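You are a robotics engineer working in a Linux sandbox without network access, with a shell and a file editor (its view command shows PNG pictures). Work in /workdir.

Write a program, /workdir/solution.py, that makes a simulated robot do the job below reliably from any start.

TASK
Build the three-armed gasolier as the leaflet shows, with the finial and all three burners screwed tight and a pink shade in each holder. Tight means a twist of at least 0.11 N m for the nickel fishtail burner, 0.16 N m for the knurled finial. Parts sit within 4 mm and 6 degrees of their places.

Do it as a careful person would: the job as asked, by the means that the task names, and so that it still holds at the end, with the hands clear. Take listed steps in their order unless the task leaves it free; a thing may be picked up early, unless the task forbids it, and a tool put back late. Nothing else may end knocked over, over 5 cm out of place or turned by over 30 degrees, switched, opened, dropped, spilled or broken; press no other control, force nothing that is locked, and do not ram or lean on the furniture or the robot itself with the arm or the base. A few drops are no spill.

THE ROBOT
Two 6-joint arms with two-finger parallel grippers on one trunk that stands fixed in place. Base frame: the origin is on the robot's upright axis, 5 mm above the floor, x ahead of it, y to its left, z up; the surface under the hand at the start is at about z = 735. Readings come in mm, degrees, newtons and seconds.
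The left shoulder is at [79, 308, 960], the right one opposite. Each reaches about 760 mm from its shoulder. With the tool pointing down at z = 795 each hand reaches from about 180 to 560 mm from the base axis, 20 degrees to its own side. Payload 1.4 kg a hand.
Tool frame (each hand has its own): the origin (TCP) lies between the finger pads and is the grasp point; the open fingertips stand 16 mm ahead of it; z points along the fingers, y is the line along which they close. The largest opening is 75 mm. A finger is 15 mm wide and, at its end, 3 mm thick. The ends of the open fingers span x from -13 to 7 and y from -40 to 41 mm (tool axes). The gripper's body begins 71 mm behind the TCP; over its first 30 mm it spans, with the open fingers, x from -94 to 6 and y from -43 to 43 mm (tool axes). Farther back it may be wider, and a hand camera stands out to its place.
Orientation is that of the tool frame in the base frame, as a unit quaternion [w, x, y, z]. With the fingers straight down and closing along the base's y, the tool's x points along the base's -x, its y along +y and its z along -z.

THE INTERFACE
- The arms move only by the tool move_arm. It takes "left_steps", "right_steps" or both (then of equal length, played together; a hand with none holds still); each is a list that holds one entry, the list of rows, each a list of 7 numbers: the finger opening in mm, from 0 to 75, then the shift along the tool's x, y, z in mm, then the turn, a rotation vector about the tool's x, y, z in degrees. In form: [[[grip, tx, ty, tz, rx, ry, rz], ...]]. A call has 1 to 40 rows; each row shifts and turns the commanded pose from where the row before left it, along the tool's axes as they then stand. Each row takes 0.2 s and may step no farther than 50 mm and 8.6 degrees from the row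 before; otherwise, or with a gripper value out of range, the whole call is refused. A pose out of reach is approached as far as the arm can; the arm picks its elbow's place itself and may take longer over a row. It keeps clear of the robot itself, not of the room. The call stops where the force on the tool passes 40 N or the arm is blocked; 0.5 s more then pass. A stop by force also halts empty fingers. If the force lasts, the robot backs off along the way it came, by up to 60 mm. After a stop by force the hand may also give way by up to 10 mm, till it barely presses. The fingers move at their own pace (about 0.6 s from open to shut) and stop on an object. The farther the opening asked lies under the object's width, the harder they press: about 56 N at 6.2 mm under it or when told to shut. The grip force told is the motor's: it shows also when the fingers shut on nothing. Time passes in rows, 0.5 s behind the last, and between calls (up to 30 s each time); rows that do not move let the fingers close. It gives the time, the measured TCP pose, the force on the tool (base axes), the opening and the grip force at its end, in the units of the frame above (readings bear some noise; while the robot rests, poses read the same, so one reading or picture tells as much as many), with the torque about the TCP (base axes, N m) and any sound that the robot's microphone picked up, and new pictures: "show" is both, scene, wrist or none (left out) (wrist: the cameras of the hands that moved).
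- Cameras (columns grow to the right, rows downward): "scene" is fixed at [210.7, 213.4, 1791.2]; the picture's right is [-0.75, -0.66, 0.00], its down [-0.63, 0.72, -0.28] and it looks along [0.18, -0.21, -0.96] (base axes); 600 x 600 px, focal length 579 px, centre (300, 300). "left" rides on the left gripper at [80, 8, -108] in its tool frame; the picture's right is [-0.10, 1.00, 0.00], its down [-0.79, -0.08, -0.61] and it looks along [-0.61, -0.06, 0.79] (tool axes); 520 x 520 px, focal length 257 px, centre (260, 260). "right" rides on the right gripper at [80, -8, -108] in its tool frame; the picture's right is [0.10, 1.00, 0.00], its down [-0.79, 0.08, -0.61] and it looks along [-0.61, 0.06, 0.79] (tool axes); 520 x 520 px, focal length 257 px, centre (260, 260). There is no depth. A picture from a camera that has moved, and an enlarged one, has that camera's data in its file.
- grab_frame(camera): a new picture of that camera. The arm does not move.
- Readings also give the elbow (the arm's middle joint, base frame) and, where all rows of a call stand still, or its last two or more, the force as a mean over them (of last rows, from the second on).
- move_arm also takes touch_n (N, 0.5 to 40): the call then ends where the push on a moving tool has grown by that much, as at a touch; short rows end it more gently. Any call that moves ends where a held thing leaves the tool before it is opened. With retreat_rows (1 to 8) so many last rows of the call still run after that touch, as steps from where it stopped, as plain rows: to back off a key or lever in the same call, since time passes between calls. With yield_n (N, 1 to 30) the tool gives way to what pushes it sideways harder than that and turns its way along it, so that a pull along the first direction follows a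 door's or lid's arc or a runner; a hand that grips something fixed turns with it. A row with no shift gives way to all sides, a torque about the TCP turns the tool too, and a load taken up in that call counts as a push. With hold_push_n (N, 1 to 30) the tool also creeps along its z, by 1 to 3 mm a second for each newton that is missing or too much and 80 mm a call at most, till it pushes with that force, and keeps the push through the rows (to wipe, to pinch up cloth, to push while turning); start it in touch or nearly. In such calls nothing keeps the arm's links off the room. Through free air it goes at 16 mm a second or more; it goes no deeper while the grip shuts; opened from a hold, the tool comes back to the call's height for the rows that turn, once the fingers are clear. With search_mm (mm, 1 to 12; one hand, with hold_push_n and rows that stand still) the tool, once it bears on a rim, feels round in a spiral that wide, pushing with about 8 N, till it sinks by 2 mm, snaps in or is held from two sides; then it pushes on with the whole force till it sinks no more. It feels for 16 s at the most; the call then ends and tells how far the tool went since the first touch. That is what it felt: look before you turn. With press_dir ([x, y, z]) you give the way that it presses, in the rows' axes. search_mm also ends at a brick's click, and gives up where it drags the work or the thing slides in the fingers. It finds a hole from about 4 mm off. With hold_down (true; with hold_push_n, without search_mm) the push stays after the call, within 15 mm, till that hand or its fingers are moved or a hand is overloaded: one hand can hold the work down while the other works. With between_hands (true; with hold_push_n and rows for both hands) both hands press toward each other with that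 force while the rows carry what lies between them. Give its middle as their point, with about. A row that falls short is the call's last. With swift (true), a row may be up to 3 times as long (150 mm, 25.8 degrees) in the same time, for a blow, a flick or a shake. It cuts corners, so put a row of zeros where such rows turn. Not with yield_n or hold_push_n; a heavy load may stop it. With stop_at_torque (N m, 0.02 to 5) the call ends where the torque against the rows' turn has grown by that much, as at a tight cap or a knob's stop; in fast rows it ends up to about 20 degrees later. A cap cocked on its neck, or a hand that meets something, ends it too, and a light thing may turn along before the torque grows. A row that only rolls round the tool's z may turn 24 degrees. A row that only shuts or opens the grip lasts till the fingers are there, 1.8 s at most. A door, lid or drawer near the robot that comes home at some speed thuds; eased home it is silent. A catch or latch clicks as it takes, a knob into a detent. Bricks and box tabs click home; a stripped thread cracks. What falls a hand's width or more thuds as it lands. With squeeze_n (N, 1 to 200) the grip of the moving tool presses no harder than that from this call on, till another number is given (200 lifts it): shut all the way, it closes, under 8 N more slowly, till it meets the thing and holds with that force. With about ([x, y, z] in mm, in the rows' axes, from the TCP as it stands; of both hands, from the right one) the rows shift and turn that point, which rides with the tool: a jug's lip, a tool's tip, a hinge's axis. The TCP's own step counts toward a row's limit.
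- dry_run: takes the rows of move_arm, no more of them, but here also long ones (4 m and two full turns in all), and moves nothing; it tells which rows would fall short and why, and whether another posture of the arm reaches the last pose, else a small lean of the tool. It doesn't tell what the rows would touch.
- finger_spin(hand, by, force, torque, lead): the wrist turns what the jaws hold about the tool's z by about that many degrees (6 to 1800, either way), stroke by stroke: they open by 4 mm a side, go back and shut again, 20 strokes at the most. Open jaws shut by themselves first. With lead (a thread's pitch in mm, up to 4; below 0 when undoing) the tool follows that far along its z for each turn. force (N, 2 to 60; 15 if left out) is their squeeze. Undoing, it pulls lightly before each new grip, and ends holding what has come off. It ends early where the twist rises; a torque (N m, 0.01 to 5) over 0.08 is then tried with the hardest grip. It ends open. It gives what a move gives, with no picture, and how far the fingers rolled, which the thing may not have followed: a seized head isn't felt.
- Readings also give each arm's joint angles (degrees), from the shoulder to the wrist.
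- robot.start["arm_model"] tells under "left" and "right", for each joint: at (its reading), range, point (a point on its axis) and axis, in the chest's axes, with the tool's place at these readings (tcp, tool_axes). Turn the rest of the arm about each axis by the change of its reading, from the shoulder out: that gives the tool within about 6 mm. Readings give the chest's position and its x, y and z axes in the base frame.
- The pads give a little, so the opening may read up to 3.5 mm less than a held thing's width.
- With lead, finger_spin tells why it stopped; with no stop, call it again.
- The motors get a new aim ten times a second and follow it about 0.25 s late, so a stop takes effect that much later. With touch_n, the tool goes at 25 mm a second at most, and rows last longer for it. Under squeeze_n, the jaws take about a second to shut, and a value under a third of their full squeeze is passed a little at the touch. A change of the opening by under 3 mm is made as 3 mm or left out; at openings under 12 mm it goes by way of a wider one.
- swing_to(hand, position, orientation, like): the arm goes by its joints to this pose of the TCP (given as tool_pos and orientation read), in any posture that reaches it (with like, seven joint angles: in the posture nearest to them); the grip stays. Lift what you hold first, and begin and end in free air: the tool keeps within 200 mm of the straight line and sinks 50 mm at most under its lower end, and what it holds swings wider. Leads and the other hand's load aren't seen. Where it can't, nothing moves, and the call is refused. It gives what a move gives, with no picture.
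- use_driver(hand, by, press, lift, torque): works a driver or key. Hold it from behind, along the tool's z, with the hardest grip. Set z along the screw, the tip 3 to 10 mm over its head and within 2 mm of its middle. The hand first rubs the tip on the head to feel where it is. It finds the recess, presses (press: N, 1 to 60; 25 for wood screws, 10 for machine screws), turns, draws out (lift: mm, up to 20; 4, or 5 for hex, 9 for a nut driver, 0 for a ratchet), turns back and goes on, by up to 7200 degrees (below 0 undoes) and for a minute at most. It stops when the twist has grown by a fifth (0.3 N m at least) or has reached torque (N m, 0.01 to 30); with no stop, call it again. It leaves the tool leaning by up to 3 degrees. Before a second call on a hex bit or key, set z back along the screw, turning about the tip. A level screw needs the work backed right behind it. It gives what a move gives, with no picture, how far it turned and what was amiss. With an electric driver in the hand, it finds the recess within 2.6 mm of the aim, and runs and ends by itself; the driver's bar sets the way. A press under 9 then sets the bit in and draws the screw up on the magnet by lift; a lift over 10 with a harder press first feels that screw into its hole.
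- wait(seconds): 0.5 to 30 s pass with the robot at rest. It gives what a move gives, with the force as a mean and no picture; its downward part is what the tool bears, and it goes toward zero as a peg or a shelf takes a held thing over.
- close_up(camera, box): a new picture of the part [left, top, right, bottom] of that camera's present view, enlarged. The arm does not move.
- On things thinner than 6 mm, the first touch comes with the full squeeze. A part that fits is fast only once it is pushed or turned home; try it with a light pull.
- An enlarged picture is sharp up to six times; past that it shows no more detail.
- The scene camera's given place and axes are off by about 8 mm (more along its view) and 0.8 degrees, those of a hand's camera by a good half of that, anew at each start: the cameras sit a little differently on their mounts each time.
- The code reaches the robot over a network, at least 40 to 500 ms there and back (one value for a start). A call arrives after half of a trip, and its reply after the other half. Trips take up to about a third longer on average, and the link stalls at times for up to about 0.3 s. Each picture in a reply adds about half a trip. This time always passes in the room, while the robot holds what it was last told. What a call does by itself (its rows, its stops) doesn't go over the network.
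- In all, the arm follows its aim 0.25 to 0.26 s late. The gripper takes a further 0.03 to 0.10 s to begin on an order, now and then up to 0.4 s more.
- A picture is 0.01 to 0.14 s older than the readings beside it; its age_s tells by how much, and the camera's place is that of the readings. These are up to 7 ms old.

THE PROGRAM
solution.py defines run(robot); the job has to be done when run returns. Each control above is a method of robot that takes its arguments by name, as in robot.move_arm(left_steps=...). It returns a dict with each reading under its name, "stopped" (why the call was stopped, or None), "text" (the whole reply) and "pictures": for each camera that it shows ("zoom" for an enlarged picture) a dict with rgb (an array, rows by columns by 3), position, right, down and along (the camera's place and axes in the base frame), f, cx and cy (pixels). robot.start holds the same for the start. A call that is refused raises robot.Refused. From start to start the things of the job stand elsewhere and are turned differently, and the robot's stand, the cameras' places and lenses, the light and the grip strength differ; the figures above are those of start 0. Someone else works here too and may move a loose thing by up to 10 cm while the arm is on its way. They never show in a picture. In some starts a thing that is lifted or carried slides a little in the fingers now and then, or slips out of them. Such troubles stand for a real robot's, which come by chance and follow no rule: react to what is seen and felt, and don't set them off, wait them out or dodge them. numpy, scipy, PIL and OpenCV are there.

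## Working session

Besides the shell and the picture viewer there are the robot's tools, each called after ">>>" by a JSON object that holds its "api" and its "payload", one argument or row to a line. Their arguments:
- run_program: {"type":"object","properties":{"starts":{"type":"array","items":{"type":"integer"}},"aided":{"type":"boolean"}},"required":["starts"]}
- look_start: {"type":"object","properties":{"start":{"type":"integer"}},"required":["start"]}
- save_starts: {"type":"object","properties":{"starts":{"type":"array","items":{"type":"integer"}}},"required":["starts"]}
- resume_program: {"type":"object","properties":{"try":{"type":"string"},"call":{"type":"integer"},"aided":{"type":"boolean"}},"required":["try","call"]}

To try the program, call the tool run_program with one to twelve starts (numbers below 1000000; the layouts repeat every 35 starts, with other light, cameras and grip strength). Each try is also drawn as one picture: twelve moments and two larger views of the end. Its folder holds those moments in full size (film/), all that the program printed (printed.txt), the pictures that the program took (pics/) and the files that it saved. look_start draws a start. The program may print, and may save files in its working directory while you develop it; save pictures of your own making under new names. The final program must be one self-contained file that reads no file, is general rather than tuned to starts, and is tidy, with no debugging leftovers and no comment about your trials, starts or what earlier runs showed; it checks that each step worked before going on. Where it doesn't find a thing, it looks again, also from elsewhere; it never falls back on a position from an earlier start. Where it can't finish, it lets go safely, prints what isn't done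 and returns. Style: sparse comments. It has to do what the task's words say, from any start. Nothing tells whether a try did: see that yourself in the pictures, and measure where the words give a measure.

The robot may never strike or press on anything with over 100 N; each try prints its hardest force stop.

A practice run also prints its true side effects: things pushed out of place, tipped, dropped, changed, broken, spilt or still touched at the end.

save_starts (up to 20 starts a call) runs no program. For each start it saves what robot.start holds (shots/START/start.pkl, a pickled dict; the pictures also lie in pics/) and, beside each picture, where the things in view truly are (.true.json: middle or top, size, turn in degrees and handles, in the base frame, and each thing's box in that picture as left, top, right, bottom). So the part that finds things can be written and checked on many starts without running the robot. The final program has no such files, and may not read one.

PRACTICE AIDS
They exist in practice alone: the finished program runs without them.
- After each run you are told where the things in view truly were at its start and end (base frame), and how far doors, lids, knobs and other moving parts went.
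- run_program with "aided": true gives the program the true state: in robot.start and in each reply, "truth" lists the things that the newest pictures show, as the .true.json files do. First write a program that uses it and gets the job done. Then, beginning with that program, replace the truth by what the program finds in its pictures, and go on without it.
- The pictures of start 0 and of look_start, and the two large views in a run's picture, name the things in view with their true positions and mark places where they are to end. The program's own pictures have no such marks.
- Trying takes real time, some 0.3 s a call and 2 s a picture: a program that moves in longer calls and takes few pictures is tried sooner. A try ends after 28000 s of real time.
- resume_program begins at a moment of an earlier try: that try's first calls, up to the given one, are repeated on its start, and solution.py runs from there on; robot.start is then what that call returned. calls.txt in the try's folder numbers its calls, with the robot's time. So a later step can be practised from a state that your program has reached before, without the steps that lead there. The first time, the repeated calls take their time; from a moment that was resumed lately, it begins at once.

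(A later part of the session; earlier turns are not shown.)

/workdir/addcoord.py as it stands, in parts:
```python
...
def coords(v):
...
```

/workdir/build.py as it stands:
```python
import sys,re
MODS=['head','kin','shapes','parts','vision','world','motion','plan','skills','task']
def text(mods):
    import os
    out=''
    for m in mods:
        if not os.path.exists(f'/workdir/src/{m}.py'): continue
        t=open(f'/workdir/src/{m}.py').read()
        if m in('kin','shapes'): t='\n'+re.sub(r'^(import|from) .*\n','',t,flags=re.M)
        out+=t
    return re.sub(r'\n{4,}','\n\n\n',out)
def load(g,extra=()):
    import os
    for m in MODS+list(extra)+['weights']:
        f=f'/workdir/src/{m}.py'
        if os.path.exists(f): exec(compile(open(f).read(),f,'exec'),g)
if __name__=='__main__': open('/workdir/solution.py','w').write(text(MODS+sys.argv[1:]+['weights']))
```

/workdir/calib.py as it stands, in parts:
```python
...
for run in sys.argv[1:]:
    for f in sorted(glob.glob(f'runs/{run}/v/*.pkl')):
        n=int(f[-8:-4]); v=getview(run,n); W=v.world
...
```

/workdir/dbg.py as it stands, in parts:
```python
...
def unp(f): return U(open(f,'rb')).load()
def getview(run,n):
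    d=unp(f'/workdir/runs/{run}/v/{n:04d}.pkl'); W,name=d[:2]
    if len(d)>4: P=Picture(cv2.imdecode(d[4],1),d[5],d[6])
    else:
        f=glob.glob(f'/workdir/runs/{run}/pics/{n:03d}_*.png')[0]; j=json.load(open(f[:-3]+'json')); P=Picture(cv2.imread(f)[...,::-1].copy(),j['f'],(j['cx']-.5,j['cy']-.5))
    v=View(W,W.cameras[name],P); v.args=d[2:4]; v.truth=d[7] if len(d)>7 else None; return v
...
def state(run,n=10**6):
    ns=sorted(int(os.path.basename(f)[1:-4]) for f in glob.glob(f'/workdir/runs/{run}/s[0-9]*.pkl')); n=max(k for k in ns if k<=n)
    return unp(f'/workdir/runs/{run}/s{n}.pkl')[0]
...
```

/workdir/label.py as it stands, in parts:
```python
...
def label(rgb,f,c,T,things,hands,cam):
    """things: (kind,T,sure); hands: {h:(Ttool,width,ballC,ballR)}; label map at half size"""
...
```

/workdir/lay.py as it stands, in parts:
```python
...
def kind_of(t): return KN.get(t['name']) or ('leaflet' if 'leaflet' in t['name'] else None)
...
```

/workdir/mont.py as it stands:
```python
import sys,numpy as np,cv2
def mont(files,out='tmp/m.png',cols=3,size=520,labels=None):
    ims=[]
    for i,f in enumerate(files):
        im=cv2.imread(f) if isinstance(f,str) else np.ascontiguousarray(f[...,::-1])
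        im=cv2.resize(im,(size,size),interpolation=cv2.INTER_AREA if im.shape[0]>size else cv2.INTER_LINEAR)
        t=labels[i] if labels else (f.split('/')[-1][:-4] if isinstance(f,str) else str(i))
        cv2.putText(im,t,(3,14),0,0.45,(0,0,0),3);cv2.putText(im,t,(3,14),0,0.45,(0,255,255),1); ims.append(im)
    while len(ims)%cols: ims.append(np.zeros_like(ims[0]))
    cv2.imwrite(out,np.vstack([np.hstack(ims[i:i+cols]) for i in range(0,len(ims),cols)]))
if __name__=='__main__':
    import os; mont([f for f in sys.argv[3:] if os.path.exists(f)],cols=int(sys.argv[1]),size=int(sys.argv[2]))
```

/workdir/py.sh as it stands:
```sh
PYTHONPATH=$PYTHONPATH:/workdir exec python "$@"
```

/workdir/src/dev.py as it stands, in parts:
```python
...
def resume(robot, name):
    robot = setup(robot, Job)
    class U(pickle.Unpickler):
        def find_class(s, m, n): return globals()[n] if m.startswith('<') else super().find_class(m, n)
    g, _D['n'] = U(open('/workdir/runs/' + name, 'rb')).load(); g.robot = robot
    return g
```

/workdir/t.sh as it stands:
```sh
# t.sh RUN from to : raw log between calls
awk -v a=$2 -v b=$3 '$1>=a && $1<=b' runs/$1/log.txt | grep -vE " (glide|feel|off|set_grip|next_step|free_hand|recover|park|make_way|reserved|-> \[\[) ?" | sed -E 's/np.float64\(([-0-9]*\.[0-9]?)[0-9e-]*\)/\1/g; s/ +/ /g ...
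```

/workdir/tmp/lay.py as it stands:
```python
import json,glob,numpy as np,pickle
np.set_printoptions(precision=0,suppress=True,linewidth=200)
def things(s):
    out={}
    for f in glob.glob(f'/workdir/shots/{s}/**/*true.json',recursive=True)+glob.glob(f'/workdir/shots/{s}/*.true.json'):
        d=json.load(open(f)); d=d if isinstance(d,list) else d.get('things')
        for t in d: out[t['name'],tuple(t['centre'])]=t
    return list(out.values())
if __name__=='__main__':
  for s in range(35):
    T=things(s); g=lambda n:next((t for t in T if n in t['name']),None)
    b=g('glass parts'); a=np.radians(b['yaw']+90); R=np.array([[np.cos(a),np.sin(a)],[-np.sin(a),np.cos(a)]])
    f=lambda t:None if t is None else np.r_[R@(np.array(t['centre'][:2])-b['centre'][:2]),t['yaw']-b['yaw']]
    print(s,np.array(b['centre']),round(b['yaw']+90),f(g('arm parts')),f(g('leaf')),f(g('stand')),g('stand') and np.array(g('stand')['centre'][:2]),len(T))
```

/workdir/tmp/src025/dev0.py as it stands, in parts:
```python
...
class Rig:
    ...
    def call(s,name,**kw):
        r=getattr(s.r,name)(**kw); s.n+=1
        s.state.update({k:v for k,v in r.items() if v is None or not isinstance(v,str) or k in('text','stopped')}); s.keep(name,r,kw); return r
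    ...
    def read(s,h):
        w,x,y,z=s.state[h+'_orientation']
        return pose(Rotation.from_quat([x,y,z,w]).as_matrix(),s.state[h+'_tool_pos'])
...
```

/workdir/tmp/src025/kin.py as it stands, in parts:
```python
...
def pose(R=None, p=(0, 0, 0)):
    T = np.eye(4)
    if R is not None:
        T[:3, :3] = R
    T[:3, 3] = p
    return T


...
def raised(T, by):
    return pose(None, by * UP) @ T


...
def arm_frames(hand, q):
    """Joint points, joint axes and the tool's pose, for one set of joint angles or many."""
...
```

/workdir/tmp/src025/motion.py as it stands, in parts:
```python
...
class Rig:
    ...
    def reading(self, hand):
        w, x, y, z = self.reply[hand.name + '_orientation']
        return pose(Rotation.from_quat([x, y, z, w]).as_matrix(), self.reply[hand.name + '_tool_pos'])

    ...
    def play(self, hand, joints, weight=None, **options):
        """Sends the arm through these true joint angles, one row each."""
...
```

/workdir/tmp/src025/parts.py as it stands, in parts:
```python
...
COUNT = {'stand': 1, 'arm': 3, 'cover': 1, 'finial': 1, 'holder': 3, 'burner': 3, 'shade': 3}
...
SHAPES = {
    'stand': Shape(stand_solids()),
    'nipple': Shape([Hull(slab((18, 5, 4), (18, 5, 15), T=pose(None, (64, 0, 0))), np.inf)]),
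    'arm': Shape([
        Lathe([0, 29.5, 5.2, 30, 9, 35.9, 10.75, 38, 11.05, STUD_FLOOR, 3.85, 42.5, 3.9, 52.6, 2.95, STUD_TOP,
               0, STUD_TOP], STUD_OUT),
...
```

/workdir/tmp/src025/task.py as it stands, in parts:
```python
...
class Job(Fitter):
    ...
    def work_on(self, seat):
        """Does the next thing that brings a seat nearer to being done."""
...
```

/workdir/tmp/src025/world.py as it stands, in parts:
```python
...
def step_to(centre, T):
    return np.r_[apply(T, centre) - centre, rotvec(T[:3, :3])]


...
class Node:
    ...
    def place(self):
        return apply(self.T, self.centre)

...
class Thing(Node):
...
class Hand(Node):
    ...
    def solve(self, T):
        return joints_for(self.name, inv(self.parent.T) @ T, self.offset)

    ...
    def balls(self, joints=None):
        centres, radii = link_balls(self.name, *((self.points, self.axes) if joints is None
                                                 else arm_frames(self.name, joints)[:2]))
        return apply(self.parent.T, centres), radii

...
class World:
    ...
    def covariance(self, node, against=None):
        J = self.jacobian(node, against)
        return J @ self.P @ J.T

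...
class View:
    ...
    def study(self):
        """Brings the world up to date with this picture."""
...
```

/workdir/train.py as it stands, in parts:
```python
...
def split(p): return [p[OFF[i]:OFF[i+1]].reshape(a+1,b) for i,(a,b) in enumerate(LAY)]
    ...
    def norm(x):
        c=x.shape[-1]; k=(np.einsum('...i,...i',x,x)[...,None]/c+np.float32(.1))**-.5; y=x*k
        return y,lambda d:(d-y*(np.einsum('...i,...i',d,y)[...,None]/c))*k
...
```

```bash
cd /workdir && cat label.py addcoord.py sampler.py train.py; ls data | wc -l; ls data | sed 's/[0-9_]*\.pkl//' | sort | uniq -c; du -sh data; ls nets; df -h . | tail -1; for r in runs/02[2-5]*; do echo $r $(ls $r/v/*.pkl 2>/dev/null| wc -l); done
```

```text
import sys; argv=sys.argv[1:]
exec(open('/workdir/fitrun.py').read().split("if __name__")[0]); exec(open('/workdir/src/parts.py').read())
def balls_hit(eye,way,C,R):
    best=np.full(len(way),np.inf)
    for c,r in zip(C,R):
        t=way@(c-eye); d2=(c-eye)@(c-eye)-t*t; k=(t>0)&(d2<r*r); best[k]=np.minimum(best[k],t[k]-r)
    return best
def label(rgb,f,c,T,things,hands,cam):
    """things: (kind,T,sure); hands: {h:(Ttool,width,ballC,ballR)}; label map at half size"""
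    W=rgb.shape[0]//2; g=np.arange(W)*2+.5; u=np.stack(np.meshgrid(g,g),-1).reshape(-1,2)
    way=unit(np.c_[(u-c)/f,np.ones(len(u))])@T[:3,:3].T; eye=T[:3,3]; D=np.full(len(u),5000.); I=np.full(len(u),253,'u1')
    def put(sh,To,i):
        t=sh.hit(apply(inv(To),eye),way@To[:3,:3],D); k=t<D
        if i==255: k&=I<250
        D[k]=t[k]; I[k]=i
    for i,(k,To,sure) in enumerate(things):
        if sure: put(SHAPES[k],To,i)
    for i,(k,To,sure) in enumerate(things):
        if not sure: I[balls_hit(eye,way,[apply(To,SHAPES[k].middle)],[SHAPES[k].radius+6])<D]=255
    put(PLATE,np.eye(4),255)
    for h,(Tt,w,C,R) in hands.items():
        if h!=cam:
            C=np.vstack([C,apply(Tt,[(-44,0,z) for z in(-180,-140,-100)]+[(x,y,-68) for x in(-75,-15) for y in (-20,20)]+[(85,0,-115)]),[(60,300*SIDE[h],z) for z in (880,920)]]); R=np.r_[R,[38]*7,15,50,50]
        else: C,R=C[:-3],R[:-3]
        I[(balls_hit(eye,way,C,R+12)<D)&(I<250)]=255
    for h,(Tt,w,C,R) in hands.items():
        for s in (1,-1): put(FINGERS[s],Tt@pose(None,(0,s*w/2,0)),254 if h==cam else 255)
        put(PALM0,Tt,254 if h==cam else 255)
    Ti=inv(T)
    return dict(jpg=cv2.imencode('.jpg',rgb,[cv2.IMWRITE_JPEG_QUALITY,96,cv2.IMWRITE_JPEG_SAMPLING_FACTOR,cv2.IMWRITE_JPEG_SAMPLING_FACTOR_444])[1],lab=cv2.imencode('.png',I.reshape(W,W))[1],f=f,c=c,cam=cam,
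                kinds=[t[0] for t in things],M=np.array([Ti@t[1] for t in things]),area=np.bincount(I,minlength=256)[:len(things)]*4)
PALM0=Shape(PALMS['left'].solids[:3])
if __name__=='__main__':
  K=pickle.load(open('tmp/kinfit.pkl','rb'))
  for run in argv:
    s=run.split('start')[-1].strip('/'); items,groups,objs,nominal=restore(run); out=[]
    for g in groups:
        for v in g:
            if v.score<.25: continue
            things=[(sh.kind,nominal[i] if sh.kind=='leaflet' else T,True) for i,(sh,T) in enumerate(objs) if i not in v.absent]; hands={}
            for h in HANDS:
                x=K[s,h]; P,A,Tt=arm_frames(h,np.delete(v.e[h+'_joint angles'],2)+x[0]); C,R=link_balls(h,P,A); B=nudge(np.eye(4),x[3],P[0]); Tt=B@Tt
                if h==v.cam:
                    w,a,b,c=v.e[h+'_orientation']; Tt=v.T@inv(v.T0@pose(rot(x[4][3:]),x[4][:3]))@pose(Rotation.from_quat([a,b,c,w]).as_matrix(),v.e[h+'_tool_pos'])
                hands[h]=(Tt,v.e[h+'_width'],apply(B,C),R)
            out.append(label(v.rgb,v.f,v.c,v.T,things,hands,v.cam))
    pickle.dump(out,open(f'data/c{s}.pkl','wb')); print(run,len(out),flush=True)
import os,sys,pickle; os.environ['OPENBLAS_NUM_THREADS']='1'
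import build; build.load(globals())
def coords(v):
    I=cv2.imdecode(v['lab'],-1); I=I[...,0] if I.ndim==3 else I; out=np.dstack([I,0*I,0*I])
    for i,k in enumerate(v['kinds']):
        if k not in COUNT or not v['area'][i]: continue
        y,x=np.nonzero(I==i); Mi=inv(v['M'][i]); way=unit(np.c_[(np.c_[x,y]*2+.5-v['c'])/v['f'],np.ones(len(x))])@Mi[:3,:3].T; sh=SHAPES[k]
        t=np.minimum(sh.hit(Mi[:3,3],way,5000),5000); X=Mi[:3,3]+way*t[:,None]
        a=X[:,2]/sh.high[2]; b=(X[:,0]+7.3)/103 if k=='arm' else np.hypot(X[:,0],X[:,1])/sh.high[0]
        out[y,x,1]=np.clip(a*255,0,255); out[y,x,2]=np.clip(b*255,0,255)
    v['lab']=cv2.imencode('.png',out)[1]
if __name__=='__main__':
  for f in sys.argv[1:]:
    V=pickle.load(open(f,'rb'))
    for v in V: coords(v)
    pickle.dump(V,open(f,'wb'))
import numpy as np,cv2,pickle,glob,os
EASY='easy' in os.environ.get('OPT','')
cv2.setNumThreads(0)
exec(open('/workdir/src/kin.py').read())
CLS=['none','stand','arm','holder','cover','burner','finial','shade','board','leaflet']; CID={k:i for i,k in enumerate(CLS)}; CID['rack']=CID['board']
ANCH=dict(stand=(0,0,60),arm=(44,0,27),holder=(0,0,8),cover=(0,0,8),burner=(0,0,18),finial=(0,0,15),shade=(0,0,34))
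def ray_frame(c):
    d=unit(c); v=np.array([-d[1],d[0],0]); K=np.array([[0,0,v[1]],[0,0,-v[0]],[-v[1],v[0],0]]); return np.eye(3)+K+K@K/(1+d[2])
class Data:
    def __init__(s,files):
        s.V=[v for f in files for v in pickle.load(open(f,'rb'))]; s.by={k:[] for k in ANCH}; s.w={k:[] for k in ANCH}
        for n,v in enumerate(s.V):
            v['C']=np.array([apply(M,ANCH.get(k,(0,0,0))) for k,M in zip(v['kinds'],v['M'])]); k=(v['area']>30)&(v['C'][:,2]>30)
            v['z']=np.median(v['C'][k,2]) if k.any() else 400 if v['cam']!='scene' else 1200
            for i,k in enumerate(v['kinds']):
                if k in ANCH and v['area'][i]>60 and v['C'][i,2]>40:
                    sc=v['f']/v['C'][i,2]; s.by[k].append((n,i)); s.w[k].append(min(sc,1.2)**1.5*v.get('boost',np.ones(99))[i])
        s.w={k:np.cumsum(w)/np.sum(w) for k,w in s.w.items()}; s.kinds=list(ANCH); s.hand=[n for n,v in enumerate(s.V) if v['cam']!='scene' and v['f']<300]
    def load(s,n):
        v=s.V[n]; return cv2.imdecode(v['jpg'],1),cv2.imdecode(v['lab'],1)
    def warp(s,r,S,n,c,sc,centred,src=None,jit=.35):
        v=s.V[n]; im,lab=src or s.load(n); a=r.uniform(0,2*np.pi) if r.random()<.6 else r.normal()*.3; ca,sa=np.cos(a),np.sin(a)
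        R=np.array([[ca,-sa,0],[sa,ca,0],[0,0,1]])*[r.choice([-1,1]),1,1]
        if centred: R=ray_frame(c)@R
        c=c@R; f=sc*c[2]; pp=S/2+r.uniform(-jit,jit,2)*S-c[:2]/c[2]*f
        H=np.array([[v['f'],0,v['c'][0]],[0,v['f'],v['c'][1]],[0,0,1]])@R@np.array([[1/f,0,-pp[0]/f],[0,1/f,-pp[1]/f],[0,0,1]]); half=np.array([[.5,0,-.25],[0,.5,-.25],[0,0,1]])
        L=cv2.warpPerspective(lab,half@H,(S,S),flags=cv2.INTER_NEAREST|cv2.WARP_INVERSE_MAP,borderValue=252); co=L[2::4,2::4,1:]/127.5-1; L=L[...,0]; k=v['f']/(R@c)[2]/sc
        while k>1.7: im=cv2.resize(im[:len(im)//2*2,:len(im)//2*2],None,fx=.5,fy=.5,interpolation=cv2.INTER_AREA); H=half@H; k/=2
        X=cv2.warpPerspective(im,H,(S,S),flags=cv2.INTER_LINEAR|cv2.WARP_INVERSE_MAP)
        tab=np.zeros((256,13),'f4'); tab[255,0]=-1; tab[252,0]=-1
        for i in np.unique(L[2::4,2::4]):
            if i<250:
                k=v['kinds'][i]; tab[i,0]=CID[k]
                if k in ANCH:
                    c=v['C'][i]@R
                    if c[2]<30: tab[i,0]=-1; continue
                    Q=ray_frame(c).T@R.T@v['M'][i][:3,:3]; s2=f/c[2]; s1=v['f']/max(v['C'][i,2],30)
                    tab[i,1:11]=[*(c[:2]*s2+pp),np.log(s2),*Q[:,2],*Q[:,0],np.clip(40/np.sqrt(v['area'][i]*(s2/s1)**2+50),.3,2.2)*(1 if .45<s2<2.6 else .25)]
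        Y=tab[L[2::4,2::4]]; Y[...,11:]=co
        return X,L,tab,Y
    def pick(s,r):
        k=s.kinds[r.choice(7,p=[.07,.15,.16,.14,.18,.2,.1])]; n,i=s.by[k][np.searchsorted(s.w[k],r.random())]; return n,s.V[n]['C'][i]
    def crop(s,r,S):
        u=.9 if EASY else r.random()
        if u<(.5 if S>128 else .15):
            n=r.integers(len(s.V)); v=s.V[n]; W=600 if v['cam']=='scene' else 520; c=np.r_[(r.uniform(30,W-30,2)-v['c'])/v['f'],1]*v['z']
        else: n,c=s.pick(r); v=s.V[n]
        nat=v['f']/c[2]; centred=u>.62
        sc=1.3*np.exp(r.normal()*.2) if centred else np.clip(nat*np.exp(r.normal()*.3),.5,9)
        if sc>2.3: sc=np.exp(r.uniform(np.log(.6),np.log(2.3)))
        X,L,tab,Y=s.warp(r,S,n,c,sc,centred,jit=.2 if centred else .35); X=colour(r,X,L)
        if r.random()<.15 and not EASY:
            n,c=s.pick(r); X2,L2,t2,Y2=s.warp(r,S,n,c,min(2.4,sc*np.exp(r.uniform(0,.4))),True); m=t2[:,10][L2]>0; X=blend(X,colour(r,X2,None),m); m=m[2::4,2::4]; Y[m]=Y2[m]
        if r.random()<.15 and not EASY:
            n=s.hand[r.integers(len(s.hand))]; X2,L2,_,_=s.warp(r,S,n,np.array([r.normal()*15,r.uniform(-15,15),135.]),max(sc,1.)*r.uniform(1,1.3),False); m=L2==254; X=blend(X,X2,m); Y[m[2::4,2::4]]=0
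        X=X.astype('f4')*(np.exp(r.normal(size=3)*.06+r.normal()*.3)).astype('f4')
        if r.random()<.4: X=cv2.GaussianBlur(X,(0,0),r.uniform(.4,1.1))
        if r.random()<.4: X+=r.standard_normal(X.shape,'f4')*r.uniform(1,5)
        X=cv2.log(np.clip(X,0,255)+20); X=(X-4.5)*np.float32(1.7*np.exp(r.normal()*.1))
        g=np.arange(S//4)*4+1.5; Y[...,1]=(Y[...,1]-g)/16; Y[...,2]=(Y[...,2]-g[:,None])/16
        return X,Y
def blend(A,B,m):
    a=cv2.GaussianBlur(m.astype('f4'),(0,0),.8); return cv2.blendLinear(B,A,a,1-a)
def colour(r,X,L):
    if L is not None and r.random()<.4:
        M=np.diag(np.exp(r.normal(size=3)*.16+r.normal()*.4)); X=blend(X,cv2.transform(X,M),L==253)
    if r.random()<.6: X=cv2.transform(X,np.eye(3)+(np.eye(3)-1/3)*r.normal()*.2+(lambda a:a-a.mean(1,keepdims=True))(r.normal(size=(3,3))*.08))
    return X
if __name__=='__main__':
    import time,sys; from mont import mont
    D=Data(sys.argv[1:] or sorted(glob.glob('data/c*.pkl'))); r=np.random.default_rng(1); print({k:len(v) for k,v in D.by.items()})
    t=time.time(); B=[D.crop(r,128) for _ in range(200)]; print((time.time()-t)/200)
    pal=np.array([(0,0,0),(255,0,0),(0,255,0),(0,0,255),(255,255,0),(0,255,255),(255,0,255),(255,128,128),(60,60,140),(200,200,200),(80,80,80)],'u1'); ims=[]
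    for X,Y in B[:32]: ims+=[np.clip(np.exp(X/1.7+4.5)-20,0,255).astype('u1'),cv2.resize(pal[Y[...,0].astype(int)],(128,128),interpolation=0)]
    mont(ims,cols=8,size=150,labels=['']*64)
import os,sys,time
os.environ['OMP_NUM_THREADS']=os.environ['OPENBLAS_NUM_THREADS']='1'
from sampler import *
import multiprocessing as mp; np.set_printoptions(linewidth=250,suppress=True)
from numpy.lib.stride_tricks import as_strided
def cols(x):
    n,h,w,c=x.shape; p=np.zeros((n,h+2,w+2,c),'f4'); p[:,1:-1,1:-1]=x; s=p.strides
    return as_strided(p,(n,h,w,3,3*c),(s[0],s[1],s[2],s[1],s[3])).reshape(-1,9*c)
def fold(x): n,h,w,c=x.shape; return x.reshape(n,h//2,2,w//2,2*c).swapaxes(2,3).reshape(n,h//2,w//2,4*c)
def up(x): return np.stack([cv2.resize(a,None,fx=2,fy=2) for a in x])
def upT(d):
    for ax in (1,2):
        d=np.moveaxis(d,ax,0); a,b=d[::2],d[1::2]; o=.75*(a+b); o[1:]+=.25*b[:-1]; o[:-1]+=.25*a[1:]; o[0]+=.25*a[0]; o[-1]+=.25*b[-1]; d=np.moveaxis(o,0,ax)
    return np.ascontiguousarray(d)
ch=[12,16,24,24,32,32,32,32,32,32,24,24]; LAY=[(9*a,b) for a,b in zip(ch,ch[1:])]+[(24,12)]
OFF=np.cumsum([0]+[(a+1)*b for a,b in LAY]); NP=OFF[-1]
def split(p): return [p[OFF[i]:OFF[i+1]].reshape(a+1,b) for i,(a,b) in enumerate(LAY)]
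def forward(W,x,G=None):
    it=iter(range(len(W)))
    def lay(x,relu=False,first=False):
        i=next(it); w=W[i]; c=x.shape[-1]; conv=len(w)-1>c; X=cols(x) if conv else x.reshape(-1,c); y=X@w[:-1]; y+=w[-1]
        if relu: np.maximum(y,0,out=y)
        def back(d):
            d=d.reshape(y.shape)
            if relu: d=d*(y>0)
            G[i][:-1]+=X.T@d; G[i][-1]+=np.ones(len(d),'f4')@d
            if first: return
            if not conv: return (d@w[:-1].T).reshape(x.shape)
            return (cols(d.reshape(*x.shape[:3],-1))@w[:-1].reshape(9,c,-1)[::-1].swapaxes(1,2).reshape(-1,c)).reshape(x.shape)
        return y.reshape(*x.shape[:3],-1),back
    def norm(x):
        c=x.shape[-1]; k=(np.einsum('...i,...i',x,x)[...,None]/c+np.float32(.1))**-.5; y=x*k
        return y,lambda d:(d-y*(np.einsum('...i,...i',d,y)[...,None]/c))*k
    def pool(x):
        n,h,w,c=x.shape; a=x.reshape(n,h//2,2,w//2,2,c); y=np.maximum(a[:,:,0],a[:,:,1]); y=np.maximum(y[:,:,:,0],y[:,:,:,1])
        return y,lambda d:((a==y[:,:,None,:,None])*d[:,:,None,:,None]).reshape(x.shape)
    x,b0=lay(fold(x),True,True); down=[]; skips=[]; ups=[]
    for n in (2,2,2,1):
        x,b=pool(x); x,b1=norm(x); bs=[b,b1]
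        for _ in range(n): x,b=lay(x,True); bs.append(b)
        down.append(bs); skips.append(x)
    for s in skips[2::-1]: x,b1=norm(s+up(x)); x,b=lay(x,True); ups.append((b1,b))
    x,h=lay(x)
    def back(d):
        d=h(d); ds=[]
        for b1,b in ups[::-1]: d=b1(b(d)); ds.append(d); d=upT(d)
        for k in (3,2,1,0):
            if k<3: d=d+ds[k]
            for b in down[k][::-1]: d=b(d)
        b0(d)
    return x,back
def loss(o,Y):
    c=Y[...,0].astype(int); part=Y[...,10]>0; d=np.zeros_like(o)
    z=o[...,:10]-o[...,:10].max(-1,keepdims=True); p=np.exp(z); p/=p.sum(-1,keepdims=True); w=np.where(part,np.clip(Y[...,10],.7,1.1),.7)*(c>=0)
    pc=np.take_along_axis(p,c[...,None],-1); L=[-(w*np.log(pc[...,0]+1e-9)).sum()]; np.put_along_axis(p,c[...,None],pc-1,-1); d[...,:10]=p*w[...,None]
    y=Y[part]; e=o[part][:,10:]-y[:,11:13]; w=y[:,10]; r=np.sqrt((e*e).sum(1)+.02); d[part,10:]=e*(1.2*w/r)[:,None]
    return d/1024,np.r_[L,np.bincount(c[part],w*r,8)[1:],c.size/100,np.bincount(c[part],w,8)[1:]]
def init(r):
    p=np.zeros(NP,'f4')
    for w,(a,b) in zip(split(p),LAY): w[:-1]=r.normal(size=(a,b))*np.sqrt(1.3/a)*(.2 if b==12 else 1)
    return p
def quant(p,steps):
    q=p.copy()
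    for w,s in zip(split(q),steps): w[:-1]=np.clip(np.round(w[:-1]/s),-127,127)*s
    return q
def batch(D,r,big): return [np.stack(a) for a in zip(*[D.crop(r,192 if big else 96) for _ in range(1 if big else 4)])]
def worker(k,D,P,GG,ST,bar,seed):
    r=np.random.default_rng(seed+k); W=split(P); G=split(GG[k])
    def step():
        GG[k]=0
        for j in range(5):
            X,Y=batch(D,r,j<2); o,b=forward(W,X,G); d,l=loss(o,Y); b(d); ST[k]+=l
    if k==0: return step
    while True: bar.wait(); step(); bar.wait()
def shared(*s): return np.frombuffer(mp.RawArray('f',int(np.prod(s))),'f4').reshape(s)
if __name__=='__main__':
    out,N,lr=sys.argv[1],int(sys.argv[2]),float(sys.argv[3]); os.nice(15); QS=float(os.environ.get('QS',0))
    files=sorted(glob.glob('data/*.pkl')); val=[f for f in files if any(x in f for x in os.environ.get('VAL','c116').split(','))]; D=Data([f for f in files if f not in val]); DV=Data(val); r=np.random.default_rng(5); VB=[batch(DV,r,True) for _ in range(200)]; del DV
    P=shared(NP); GG=shared(2,NP); ST=shared(2,16); bar=mp.Barrier(2); p=np.load(sys.argv[4]) if len(sys.argv)>4 else init(r); P[:]=p; seed=int(time.time())
    mp.Process(target=worker,args=(1,D,P,GG,ST,bar,seed),daemon=True).start(); step=worker(0,D,P,GG,ST,bar,seed); m=np.zeros(NP,'f4'); t0=time.time()
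    steps=[w[:-1].std()*QS*min(1,(w.size/9000)**.7) for w in split(p)]; SO=[dict(L=0,R=0,v=np.zeros_like(w)) for w in split(p)]
    for it in range(1,N+1):
        bar.wait(); step(); bar.wait(); g=GG.sum(0); gn=np.linalg.norm(g); avg=gn if it==1 else .98*avg+.02*min(gn,2*avg); g*=min(1,1.5*avg/gn)
        a=lr*min(it/100,1,(N-it+1)/N/.9+.005); m=.95*m+.05*g
        for w,gg,mm,S in zip(split(p),split(g),split(m),SO):
            S['L']=.99*S['L']+gg@gg.T; S['R']=.99*S['R']+gg.T@gg
            if it<20 or it%40==0:
                A,B=(np.linalg.eigh(S[k].astype('f8'))[1].astype('f4') for k in 'LR')
                if it>1: S['v']=(A.T@S['A'])**2@S['v']@(S['B'].T@B)**2
                S['A'],S['B']=A,B
            A,B=S['A'],S['B']; S['v']=.99*S['v']+.01*(A.T@gg@B)**2
            if it>20: w[:-1]*=1-a*.02; w-=a*(A@((A.T@mm@B)/(np.sqrt(S['v']/(1-.99**it))+1e-8))@B.T)
        P[:]=quant(p,steps) if QS else p
        if it%2000==0 or it in(100,N):
            s=ST.sum(0); ST[:]=0; l=sum(loss(forward(split(P),X)[0],Y)[1] for X,Y in VB); np.save(out,P); np.save(out+'_steps',steps); np.save(out+'_full',p)
            print(it,int(time.time()-t0),np.round(s[:8]/s[8:],3),np.round(l[:8]/l[8:],3),flush=True)
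16
     16 c
252M	data
a.npy
a_full.npy
a_steps.npy
t.npy
t_full.npy
t_steps.npy
/dev/vda        252G  7.9G   74G  10% /
runs/022_start4 0
runs/023_start4 0
runs/024_start0 555
runs/024_start4 114
runs/025_start141 693
runs/025_start144 521
runs/025_start146 388
runs/025_start152 462
runs/025_start156 378
runs/025_start159 343
runs/025_start166 387
runs/025_start173 470
```

```bash
cd /workdir && cat > tmp/a.py <<'E'
from dbg import *
for n in (452,455):
  try:
    v=getview('025_start141',n)
    for t in v.truth: print({k:(np.round(x,0).tolist() if not isinstance(x,(str,dict)) else x) for k,x in t.items() if k!='handles'})
    print([(t.kind,t.place.round()) for t in v.world.things if t.parent])
  except Exception as e: print(e)
E
sh py.sh tmp/a.py | cut -c1-260 | head -30; cat lay.py | head -20; cat pack.py; ls -la solution.py
```

```text
{'name': 'gasolier stand', 'centre': [398.0, 111.0, 812.0], 'size': [124.0, 144.0, 134.0], 'yaw': -72.0, 'tilt': 0, 'foot_top_z': [745.0, 879.0]}
{'name': 'scroll arm', 'centre': [450.0, 128.0, 839.0], 'size': [103.0, 22.0, 55.0], 'yaw': 18.0, 'tilt': 2, 'foot_top_z': [810.0, 868.0]}
{'name': 'pierced glass holder', 'centre': [470.0, -112.0, 762.0], 'size': [51.0, 51.0, 15.0], 'yaw': 117.0, 'tilt': 0, 'foot_top_z': [754.0, 769.0]}
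{'name': 'pink tulip shade', 'centre': [577.0, -304.0, 773.0], 'size': [58.0, 58.0, 68.0], 'yaw': -164.0, 'tilt': 89, 'foot_top_z': [740.0, 806.0]}
{'name': 'scroll arm', 'centre': [340.0, 152.0, 839.0], 'size': [103.0, 22.0, 55.0], 'yaw': 138.0, 'tilt': 2, 'foot_top_z': [810.0, 868.0]}
{'name': 'pierced glass holder', 'centre': [278.0, -228.0, 761.0], 'size': [51.0, 51.0, 15.0], 'yaw': -108.0, 'tilt': 25, 'foot_top_z': [740.0, 782.0]}
{'name': 'pink tulip shade', 'centre': [364.0, 414.0, 789.0], 'size': [58.0, 58.0, 68.0], 'yaw': -157.0, 'tilt': 0, 'foot_top_z': [755.0, 823.0]}
{'name': 'scroll arm', 'centre': [374.0, 45.0, 839.0], 'size': [103.0, 22.0, 55.0], 'yaw': -102.0, 'tilt': 2, 'foot_top_z': [810.0, 869.0]}
{'name': 'pierced glass holder', 'centre': [641.0, -121.0, 753.0], 'size': [51.0, 51.0, 15.0], 'yaw': -123.0, 'tilt': 0, 'foot_top_z': [745.0, 760.0]}
{'name': 'pink tulip shade', 'centre': [467.0, -284.0, 779.0], 'size': [58.0, 58.0, 68.0], 'yaw': 156.0, 'tilt': 0, 'foot_top_z': [745.0, 813.0]}
{'name': 'bronze hub cover', 'centre': [389.0, 108.0, 860.0], 'size': [58.0, 58.0, 14.0], 'yaw': -122.0, 'tilt': 0, 'foot_top_z': [853.0, 868.0]}
{'name': 'nickel fishtail burner', 'centre': [438.0, -34.0, 773.0], 'size': [19.0, 19.0, 37.0], 'yaw': 49.0, 'tilt': 0, 'foot_top_z': [754.0, 791.0]}
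{'name': 'nickel fishtail burner', 'centre': [404.0, -113.0, 773.0], 'size': [19.0, 19.0, 37.0], 'yaw': -86.0, 'tilt': 0, 'foot_top_z': [754.0, 791.0]}
{'name': 'nickel fishtail burner', 'centre': [574.0, -15.0, 754.0], 'size': [19.0, 19.0, 37.0], 'yaw': 17.0, 'tilt': 90, 'foot_top_z': [743.0, 766.0]}
{'name': 'knurled finial', 'centre': [305.0, -49.0, 802.0], 'size': [24.0, 24.0, 34.0], 'yaw': 46.0, 'tilt': 90, 'foot_top_z': [787.0, 816.0]}
{'name': 'gasolier glass parts board', 'centre': [419.0, -112.0, 750.0], 'size': [270.0, 290.0, 9.0], 'yaw': -86.0, 'tilt': 0, 'foot_top_z': [745.0, 754.0]}
[('board', array([ 426., -110.,  744.])), ('rack', array([381., 460., 753.])), ('leaflet', array([595., 209., 873.])), ('nipple', array([393., 110., 750.])), ('arm', array([345., 154., 834.])), ('arm', array([456., 130., 834.])), ('cover', array([394., 111., 8
{'name': 'gasolier stand', 'centre': [398.0, 111.0, 812.0], 'size': [124.0, 144.0, 134.0], 'yaw': -72.0, 'tilt': 0, 'foot_top_z': [745.0, 879.0]}
{'name': 'scroll arm', 'centre': [450.0, 128.0, 839.0], 'size': [103.0, 22.0, 55.0], 'yaw': 18.0, 'tilt': 2, 'foot_top_z': [810.0, 868.0]}
{'name': 'pierced glass holder', 'centre': [470.0, -112.0, 762.0], 'size': [51.0, 51.0, 15.0], 'yaw': 117.0, 'tilt': 0, 'foot_top_z': [754.0, 769.0]}
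{'name': 'pink tulip shade', 'centre': [577.0, -304.0, 773.0], 'size': [58.0, 58.0, 68.0], 'yaw': -164.0, 'tilt': 89, 'foot_top_z': [740.0, 806.0]}
{'name': 'scroll arm', 'centre': [340.0, 152.0, 839.0], 'size': [103.0, 22.0, 55.0], 'yaw': 138.0, 'tilt': 2, 'foot_top_z': [810.0, 868.0]}
{'name': 'pierced glass holder', 'centre': [278.0, -228.0, 761.0], 'size': [51.0, 51.0, 15.0], 'yaw': -108.0, 'tilt': 25, 'foot_top_z': [740.0, 782.0]}
{'name': 'pink tulip shade', 'centre': [364.0, 414.0, 789.0], 'size': [58.0, 58.0, 68.0], 'yaw': -157.0, 'tilt': 0, 'foot_top_z': [755.0, 823.0]}
{'name': 'scroll arm', 'centre': [374.0, 45.0, 839.0], 'size': [103.0, 22.0, 55.0], 'yaw': -102.0, 'tilt': 2, 'foot_top_z': [810.0, 869.0]}
{'name': 'pierced glass holder', 'centre': [641.0, -121.0, 753.0], 'size': [51.0, 51.0, 15.0], 'yaw': -123.0, 'tilt': 0, 'foot_top_z': [745.0, 760.0]}
{'name': 'pink tulip shade', 'centre': [467.0, -284.0, 779.0], 'size': [58.0, 58.0, 68.0], 'yaw': 156.0, 'tilt': 0, 'foot_top_z': [745.0, 813.0]}
{'name': 'bronze hub cover', 'centre': [389.0, 108.0, 860.0], 'size': [58.0, 58.0, 14.0], 'yaw': -122.0, 'tilt': 0, 'foot_top_z': [853.0, 868.0]}
{'name': 'nickel fishtail burner', 'centre': [438.0, -34.0, 773.0], 'size': [19.0, 19.0, 37.0], 'yaw': 49.0, 'tilt': 0, 'foot_top_z': [754.0, 791.0]}
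{'name': 'nickel fishtail burner', 'centre': [404.0, -113.0, 773.0], 'size': [19.0, 19.0, 37.0], 'yaw': -86.0, 'tilt': 0, 'foot_top_z': [754.0, 791.0]}
import json,numpy as np
KN={'gasolier stand':'stand','scroll arm':'arm','bronze hub cover':'cover','knurled finial':'finial','pierced glass holder':'holder','nickel fishtail burner':'burner','pink tulip shade':'shade','gasolier glass parts board':'board','gasolier arm parts board':'rack'}
def kind_of(t): return KN.get(t['name']) or ('leaflet' if 'leaflet' in t['name'] else None)
def layout(s):
    out=[]
    for c in ('scene','left','right'):
        for t in json.load(open(f'/workdir/shots/{s}/pics/000_{c}.true.json'))['things']:
            if not any(u['name']==t['name'] and u['centre']==t['centre'] for u in out): out.append(t)
    return out
if __name__=='__main__':
    names=set()
    for s in range(35):
        L=layout(s); o=''; names|={t['name'] for t in L}
        for t in L:
            k=kind_of(t)
            if k in(None,'board','rack','leaflet'): continue
            x,y,z=t['centre']; r=np.hypot(x-60,abs(y)-300); d=np.hypot(max(x-163,0),max(abs(y)-440,0))
            if r>560 or d<75: o+=' %s%s(%.0f,%.0f|%s)'%(k[:3],'~' if t['tilt']>40 else '',x,y,'r%.0f'%r if r>560 else 'd%.0f'%d)
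        print(s,sum(kind_of(t) not in(None,'board','rack','leaflet') for t in L),o)
    print(names)
import sys,struct,lzma,base64
from train import *
p=np.load(sys.argv[1]+'.npy'); steps=np.load(sys.argv[1]+'_steps.npy'); raw=b''
for w,s in zip(split(p),steps):
    s=s or abs(w[:-1]).max()/127
    raw+=struct.pack('<HHf',len(w)-1,w.shape[1],s)+w[-1].astype('<f2').tobytes()+np.round(w[:-1]/s).astype('i1').tobytes()
t=base64.b85encode(lzma.compress(raw,filters=[dict(id=lzma.FILTER_LZMA2,preset=9,lc=0,lp=0,pb=0,dict_size=4096)])).decode()
open('src/weights.py','w').write('\n\n# The weights of the net, layer by layer, in the form that net_layers unpacks.\nNET_WEIGHTS = """\n'+'\n'.join(t[i:i+120] for i in range(0,len(t),120))+'\n"""\n'); print(len(t))
-rw-r--r-- 1 agent agent 200433 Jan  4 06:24 solution.py
```

```bash
cd /workdir && cat > label2.py <<'E'
"""labels the views of aided runs: label2.py RUN.. -> data/rRUN.pkl"""
from dbg import *
import lay
src=open('label.py').read(); exec(src[src.index('def balls_hit'):src.index("if __name__=='__main__'")]); src=open('addcoord.py').read(); exec(src[src.index('def coords'):src.index("if __name__")])
tilt=lambda T:np.degrees(np.arccos(np.clip(T[2,2],-1,1)))
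def match(W,truth):
    out=[]; free=W.all(*COUNT); pairs=[]
    for u in truth:
        k=lay.kind_of(u)
        if k in COUNT:
            t=min((t for t in free if t.kind==k),key=lambda t:np.linalg.norm(t.place-u['centre']),default=None); pairs.append((k,u,t))
    d=[t.place-u['centre'] for k,u,t in pairs if t and k!='stand']; off=np.median(d+[np.zeros(3)],0) if d else 0
    return [(k,u,t if t and np.linalg.norm(t.place-u['centre']-off)<(22 if k=='stand' else 10) and abs(tilt(t.T)-u['tilt'])<12 else None,off) for k,u,t in pairs]
for run in sys.argv[1:]:
    ns=sorted(int(os.path.basename(f)[:4]) for f in glob.glob(f'runs/{run}/v/*.pkl')); known={}; key=lambda k,u:(k,*np.round(u['centre']),u['tilt']); out=[]; last={}; stats=np.zeros(4)
    for n,m in zip(ns,ns[1:]):
        W=unp(f'runs/{run}/v/{m:04d}.pkl')[0]
        for k,u,t,_ in match(W,unp(f'runs/{run}/v/{n:04d}.pkl')[7]):
            if t and t.seen==W.looks and t.belief>1.3: known.setdefault(key(k,u),[]).append((n,t.T))
    for n in ns:
        v=getview(run,n); W=v.world; name=next(a for a,c in W.cameras.items() if c is v.camera)
        if not v.truth or n<1: continue
        sig=np.r_[v.camera.place,100*v.camera.T[:3,:3].ravel(),np.ravel([h.place for h in W.hands.values()]),v.picture.centre/v.picture.f*100,np.log(v.picture.f)*30]
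        if any(np.abs(sig-s).max()<9 for s in last.setdefault(name,[])[-8:]): continue
        last[name].append(sig); v.study(); things=[(t.kind,t.T,True) for t in W.all(*FIXTURES)]; boost=[1]*3
        for k,u,t,off in match(W,v.truth):
            others=[o for o in W.things if o is not t and np.linalg.norm(o.place-u['centre']-off)>(0 if t else 20)]; K=known.get(key(k,u)); T=None
            if t and t.seen==W.looks: T=t.T
            elif t or K:
                c=Thing(k,t.T if t else min(K,key=lambda a:abs(a[0]-n))[1]); C=W.covariance(t,v.camera) if t else np.diag([9,9,9,4,4,4.]); f=v.fit(c,C+np.diag([.5,.5,.5,1,1,0]),others)
                if f and f.edges>.33: T=f.T
                elif t and K and np.trace(C[:3,:3])<3: T=t.T
            if T is None: things.append((k,pose(None,u['centre']+off-SHAPES[k].middle),False)); boost.append(0); stats[2]+=1
            else:
                shown,share=v.share(Thing(k,T),others); things.append((k,T,True)); hard=shown>.25 and share<.55
                boost.append((1+2*hard)*(2 if t and isinstance(t.parent,Hand) else 1)); stats[:2]+=1,hard
        st=W.one('nipple')
        hands={a:(h.T,h.width,*h.balls()) for a,h in W.hands.items()}
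        L=label(v.picture.rgb,v.picture.f,v.picture.centre,v.camera.T,things+([('nipple',st.T,False)] if st else []),hands,name); L['boost']=np.array(boost+[0],float)
        if st: L['kinds']=L['kinds'][:-1]; L['M']=L['M'][:-1]; L['area']=L['area'][:-1]
        coords(L); L['n']=n; out.append(L)
    pickle.dump(out,open(f'data/r{run}.pkl','wb')); print(run,len(ns),len(out),stats,flush=True)
E
(python label2.py 025_start141 025_start146 025_start156 025_start166 024_start4 > tmp/l1.txt 2>&1 &  python label2.py 025_start144 025_start152 025_start159 025_start173 024_start0 > tmp/l2.txt 2>&1 & sleep 45; cat tmp/l1.txt tmp/l2.txt); grep -n "nipple" label.py fitrun.py src/parts0.py | head -5
```

```text
(no output)
```

```bash
cd /workdir && sh t.sh 025_start141 560 600 | head -50; sh t.sh 025_start141 925 935; sleep 400; cat tmp/l1.txt tmp/l2.txt
```

```text
561  right x2.4 0.2s fin
562  left x5.4 0.3s cov fin(8) sha sha
563  scene x5.6 0.5s arm arm cov fin bur sha hol arm sha(2)
563  put_aside right finial[386 104 912]
563  set_down right finial[386 104 912] [309.1 -45.2 748.8]/0
563  carry right finial[386 104 912] [309.1 -45.2 748.8]/0
563  travel right [311.1 -56 808.6]/45
564  -> (3.48 [311.1 -56 768.6]/45 44.10)
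565  right x1.0 0.7s sta arm cov- fin(2) bur sha arm
566  right x2.2 0.4s sta fin sha arm
567  scene x5.6 0.7s fin hol bur sha
570  let_go right finial[308 -45 768] 44.10
571  rise right
572  check_on right finial[309 -45 766]
573  right x1.0 0.8s sta arm cov- bur sha arm gone:finial
574  right x2.3 0.5s sta sha fin+new
575  left x5.7 0.5s arm bur fin(12)
575  TROUBLE the finial is not where it was
575  take_stock
576  scene x1.7 0.5s sta arm arm cov sha hol bur
577  scene x2.3 0.2s sha
578  scene x2.4 1.1s sta arm arm cov sha bur sha hol bur arm sha fin(7)
579  scene x3.8 0.8s sta arm cov hol bur sha sha fin
580  left x1.4 0.6s sta arm arm cov sha bur sha hol bur arm sha
581  left x1.7 0.2s sha
582  right x1.0 0.5s sta arm cov- bur sha arm fin
582  -> (left g(0,24,0.0) [393.2 110.9 861.5]/0 True 4.73)
582  move finial[311 -53 766] (left g(0,24,0.0) [393.2 110.9 861.5]/0 True 4.73) finial[393 111 861]
582  pick left finial[311 -53 766] g(0,24,0.0)
582  take left finial[311 -53 766] g(0,24,0.0) (0.59 [310.8 -53.4 768.3]/0 44.10)
582  reach_for left finial[311 -53 766] [310.8 -53.4 768.3]/0 44.10
582  face right [393.2 110.9 857.6] 522.17 <function Rig.park.<locals>.cost at 0x7f993ef3b7e0> 170
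582  travel right [ 309 -256 977.3]/53 75
583  travel left [310.8 -53.4 808.3]/0 44.10
584  check_on left finial[311 -53 766]
585  left x1.0 0.3s hol bur arm fin
586  left x2.6 0.1s fin
587  right x4.4 0.1s sta fin
588  scene x5.6 0.6s sta hol bur arm sha fin
588  -> True
591  left x2.1 0.1s fin
593  left x2.1 0.1s fin
594  rise left
596  left x2.1 0.1s fin
597  scene x5.6 0.2s hol bur arm sha fin
597  insert left finial[308 -51 800] finial[393 111 861]
597  carry left finial[308 -51 800] [393.4 110.8 861.4]/0 37.90 finial[393 111 861]
597  travel left [393.6 110.9 918.1]/1
598  -> (1.19 [393.6 110.9 880.2]/1 44.10)
598  check_on left stand[393 111 808] finial[392 107 912]
925  scene x5.6 0.5s sta arm arm cov hol bur hol(2) sha bur fin
925  SEATED burner [ 0.3 -0.1 0.8] True <488 140 876 y-137 t1>
925  -> True
925  -> (left g(0,20,0.0) [316.2 183.7 852.8]/1 True 5.57)
925  move burner[ 411 -111 768] (left g(0,20,0.0) [316.2 183.7 852.8]/1 True 5.57) burner[316 184 853]
925  pick left burner[ 411 -111 768] g(0,20,0.0)
925  take left burner[ 411 -111 768] g(0,20,0.0) (1.17 [ 410.8 -110.8 780.8]/0 39.70)
925  reach_for left burner[ 411 -111 768] [ 410.8 -110.8 780.8]/0 39.70
925  travel left [ 410.8 -110.8 820.8]/0 39.70
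926  check_on left burner[ 411 -111 768]
927  left x1.2 0.2s bur
928  left x3.1 0.1s bur
929  right x3.9 0.1s bur
930  scene x5.6 0.5s sta arm cov hol bur sha hol sha fin
930  -> True
931  aim_afresh left
932  TROUBLE the left arm fell short
932  rise left
933  rise right
934  -> (left g(-10,20,0.0) [316.3 183.6 852.9]/1 True 5.69)
934  move burner[ 411 -111 768] (left g(-10,20,0.0) [316.3 183.6 852.9]/1 True 5.69) burner[316 184 853]
934  pick left burner[ 411 -111 768] g(-10,20,0.0)
934  take left burner[ 411 -111 768] g(-10,20,0.0) (0.86 [ 409.2 -111.4 780.9]/10 39.70)
934  reach_for left burner[ 411 -111 768] [ 409.2 -111.4 780.9]/10 39.70
934  face right [393.3 111.6 857.8] 522.67 <function Rig.park.<locals>.cost at 0x7f993cd749a0> 170
934  travel right [ 338 -261.9 1106.1]/55 75
935  travel left [ 409.2 -111.4 820.9]/10 39.70
025_start141 693 515 [2991. 1144. 4619.    0.]
025_start144 521 396 [2075.  731. 3576.    0.]
```

```bash
cd /workdir && cat > tmp/a.py <<'E'
from dbg import *
import subprocess
for run in ('025_start141','025_start156'):
  for l in open(f'runs/{run}/log.txt'):
    if 'fell short' in l: n=int(l.split()[0]); break
  ns=sorted(int(os.path.basename(f)[:4]) for f in glob.glob(f'runs/{run}/v/*.pkl'))
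  h=getview(run,max(k for k in ns if k<n)).world.hands['left']; print(n,h.q,h.sag,h.solve(h.T)[1],h.solve(raised(h.T,-12))[1],step_to(np.zeros(3),inv(h.aim)@arm_frames('left',h.q)[2]))
  print(state(run,n+3).world.hands['left'].q)
E
sh py.sh tmp/a.py; grep -E "^ *(930|931|932) " runs/025_start141/log.txt | tail -8| cut -c1-200; grep -E "^ *93[12]\b" runs/025_start141/calls.txt | cut -c1-700; grep -B8 -m1 "fell short" runs/025_start156/log.txt | cut -c1-150; grep -h SAG runs/025*/log.txt
```

```text
932 [ 52.86  65.09  35.9   74.61  88.81 -93.8 ] [ 0.03 -0.14 -0.08 -0.1   0.04  0.04] 4.837224263423398 6.368806486176002 [ 19.72  -9.06 -13.04  -1.33   0.17  -9.51]
[ 52.53  67.65  23.51  83.18  88.89 -92.3 ]
580 [  60.1    60.66   40.8    77.56   90.   -100.91] [-0.06 -0.38 -0.03 -0.1  -0.05 -0.04] 7.610336657279451 9.011334384647606 [  7.74  -3.5  -28.86  -0.45  -0.05  -2.78]
[  59.91   60.78   39.57   78.67   90.2  -100.31]
 932  1812          TROUBLE the left arm fell short
 932  1812        TROUBLE the left arm fell short
 932  1812      TROUBLE the left arm fell short
 932  1812    TROUBLE the left arm fell short
 932  1812  recover
 932  1812    free_hand left
 932  1812      rise left
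 932  1812        glide left [426.3 -91.3 866.5]/2 0.50 speed=4 rows=1 weight=0.00
931 1810.8 s move_arm
932 1811.7 s swing_to
 574  1180          travel left [ 351.6 -129.7  820.5]/0 39.70
 575  1186          check_on left burner[ 352. -130.  768.]
 576  1186            . left x1.3 0.4s bur bur sha sha
 577  1186            . left x3.3 0.2s bur
 578  1186            . right x4.1 0.1s bur
 578  1186            -> True
 578  1186          glide left [ 351.6 -129.8  808.4]/0 rows=6
 579  1189            aim_afresh left
 580  1190            TROUBLE the left arm fell short
 362   610          SAG right [-0.  -3.  -1.9 -5.4  9.1 -0.6]
 467   790        SAG right [  0.5  -3.9   2.4 -10.3   4.2  -0.5]
 790  1502            SAG right [ -0.6 -16.   25.5  -6.4  -5.7   6.9]
 455   878            SAG right [ -0.1  -1.    7.5 -10.6   5.8  -0.7]
 552  1044            SAG right [ 1.7 -8.4  9.5 -3.9 -3.1  1.3]
 742  1442        SAG right [ 1.7 -0.6 -3.8 -8.8 -4.   3.1]
 587  1202            SAG left [ 14.6  19.   18.6 -26.5  -0.7 -29.3]
 605  1229            SAG left [ -5.8 -17.3   4.   10.9  -4.2  -9.3]
 708  1468            SAG right [ -0.6 -32.4  -7.   37.5  -0.8   0.4]
 437   837            SAG right [ -0.4  10.3 -22.4   1.1  -6.8  -0.7]
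```

```bash
cd /workdir && ls runs/025_start156/s5*.pkl; cat > src/e13.py <<'E'

def run(robot):
    g = resume(robot, '025_start156/s574.pkl'); call = g.call
    def call2(control, **k):
        if control == 'move_arm':
            print('DRY', robot.dry_run(**{a: b for a, b in k.items() if a.endswith('steps')})['text'][:700])
        r = call(control, **k); print([l for l in g.reply['text'].split('\n') if not l.startswith(('right_', 'left_', 'chest'))], g.reply['left_joint angles'], step_to(np.zeros(3), inv(g.hands[0].aim) @ g.reading(g.hands[0])))
        if _D['n'] > 575: raise KeyError
        return r
    g.call = call2; play = g.play
    def play2(h, joints, *a, **k): print(np.array(joints)[::3].round()); return play(h, joints, *a, **k)
    g.play = play2
    with suppress(KeyError): g.work_on(next(s for s in g.seats if not s.done))
E
python build.py dev e13; cat tmp/l1.txt tmp/l2.txt
```

```text
runs/025_start156/s574.pkl
runs/025_start156/s581.pkl
025_start141 693 515 [2991. 1144. 4619.    0.]
025_start144 521 396 [2075.  731. 3576.    0.]
```

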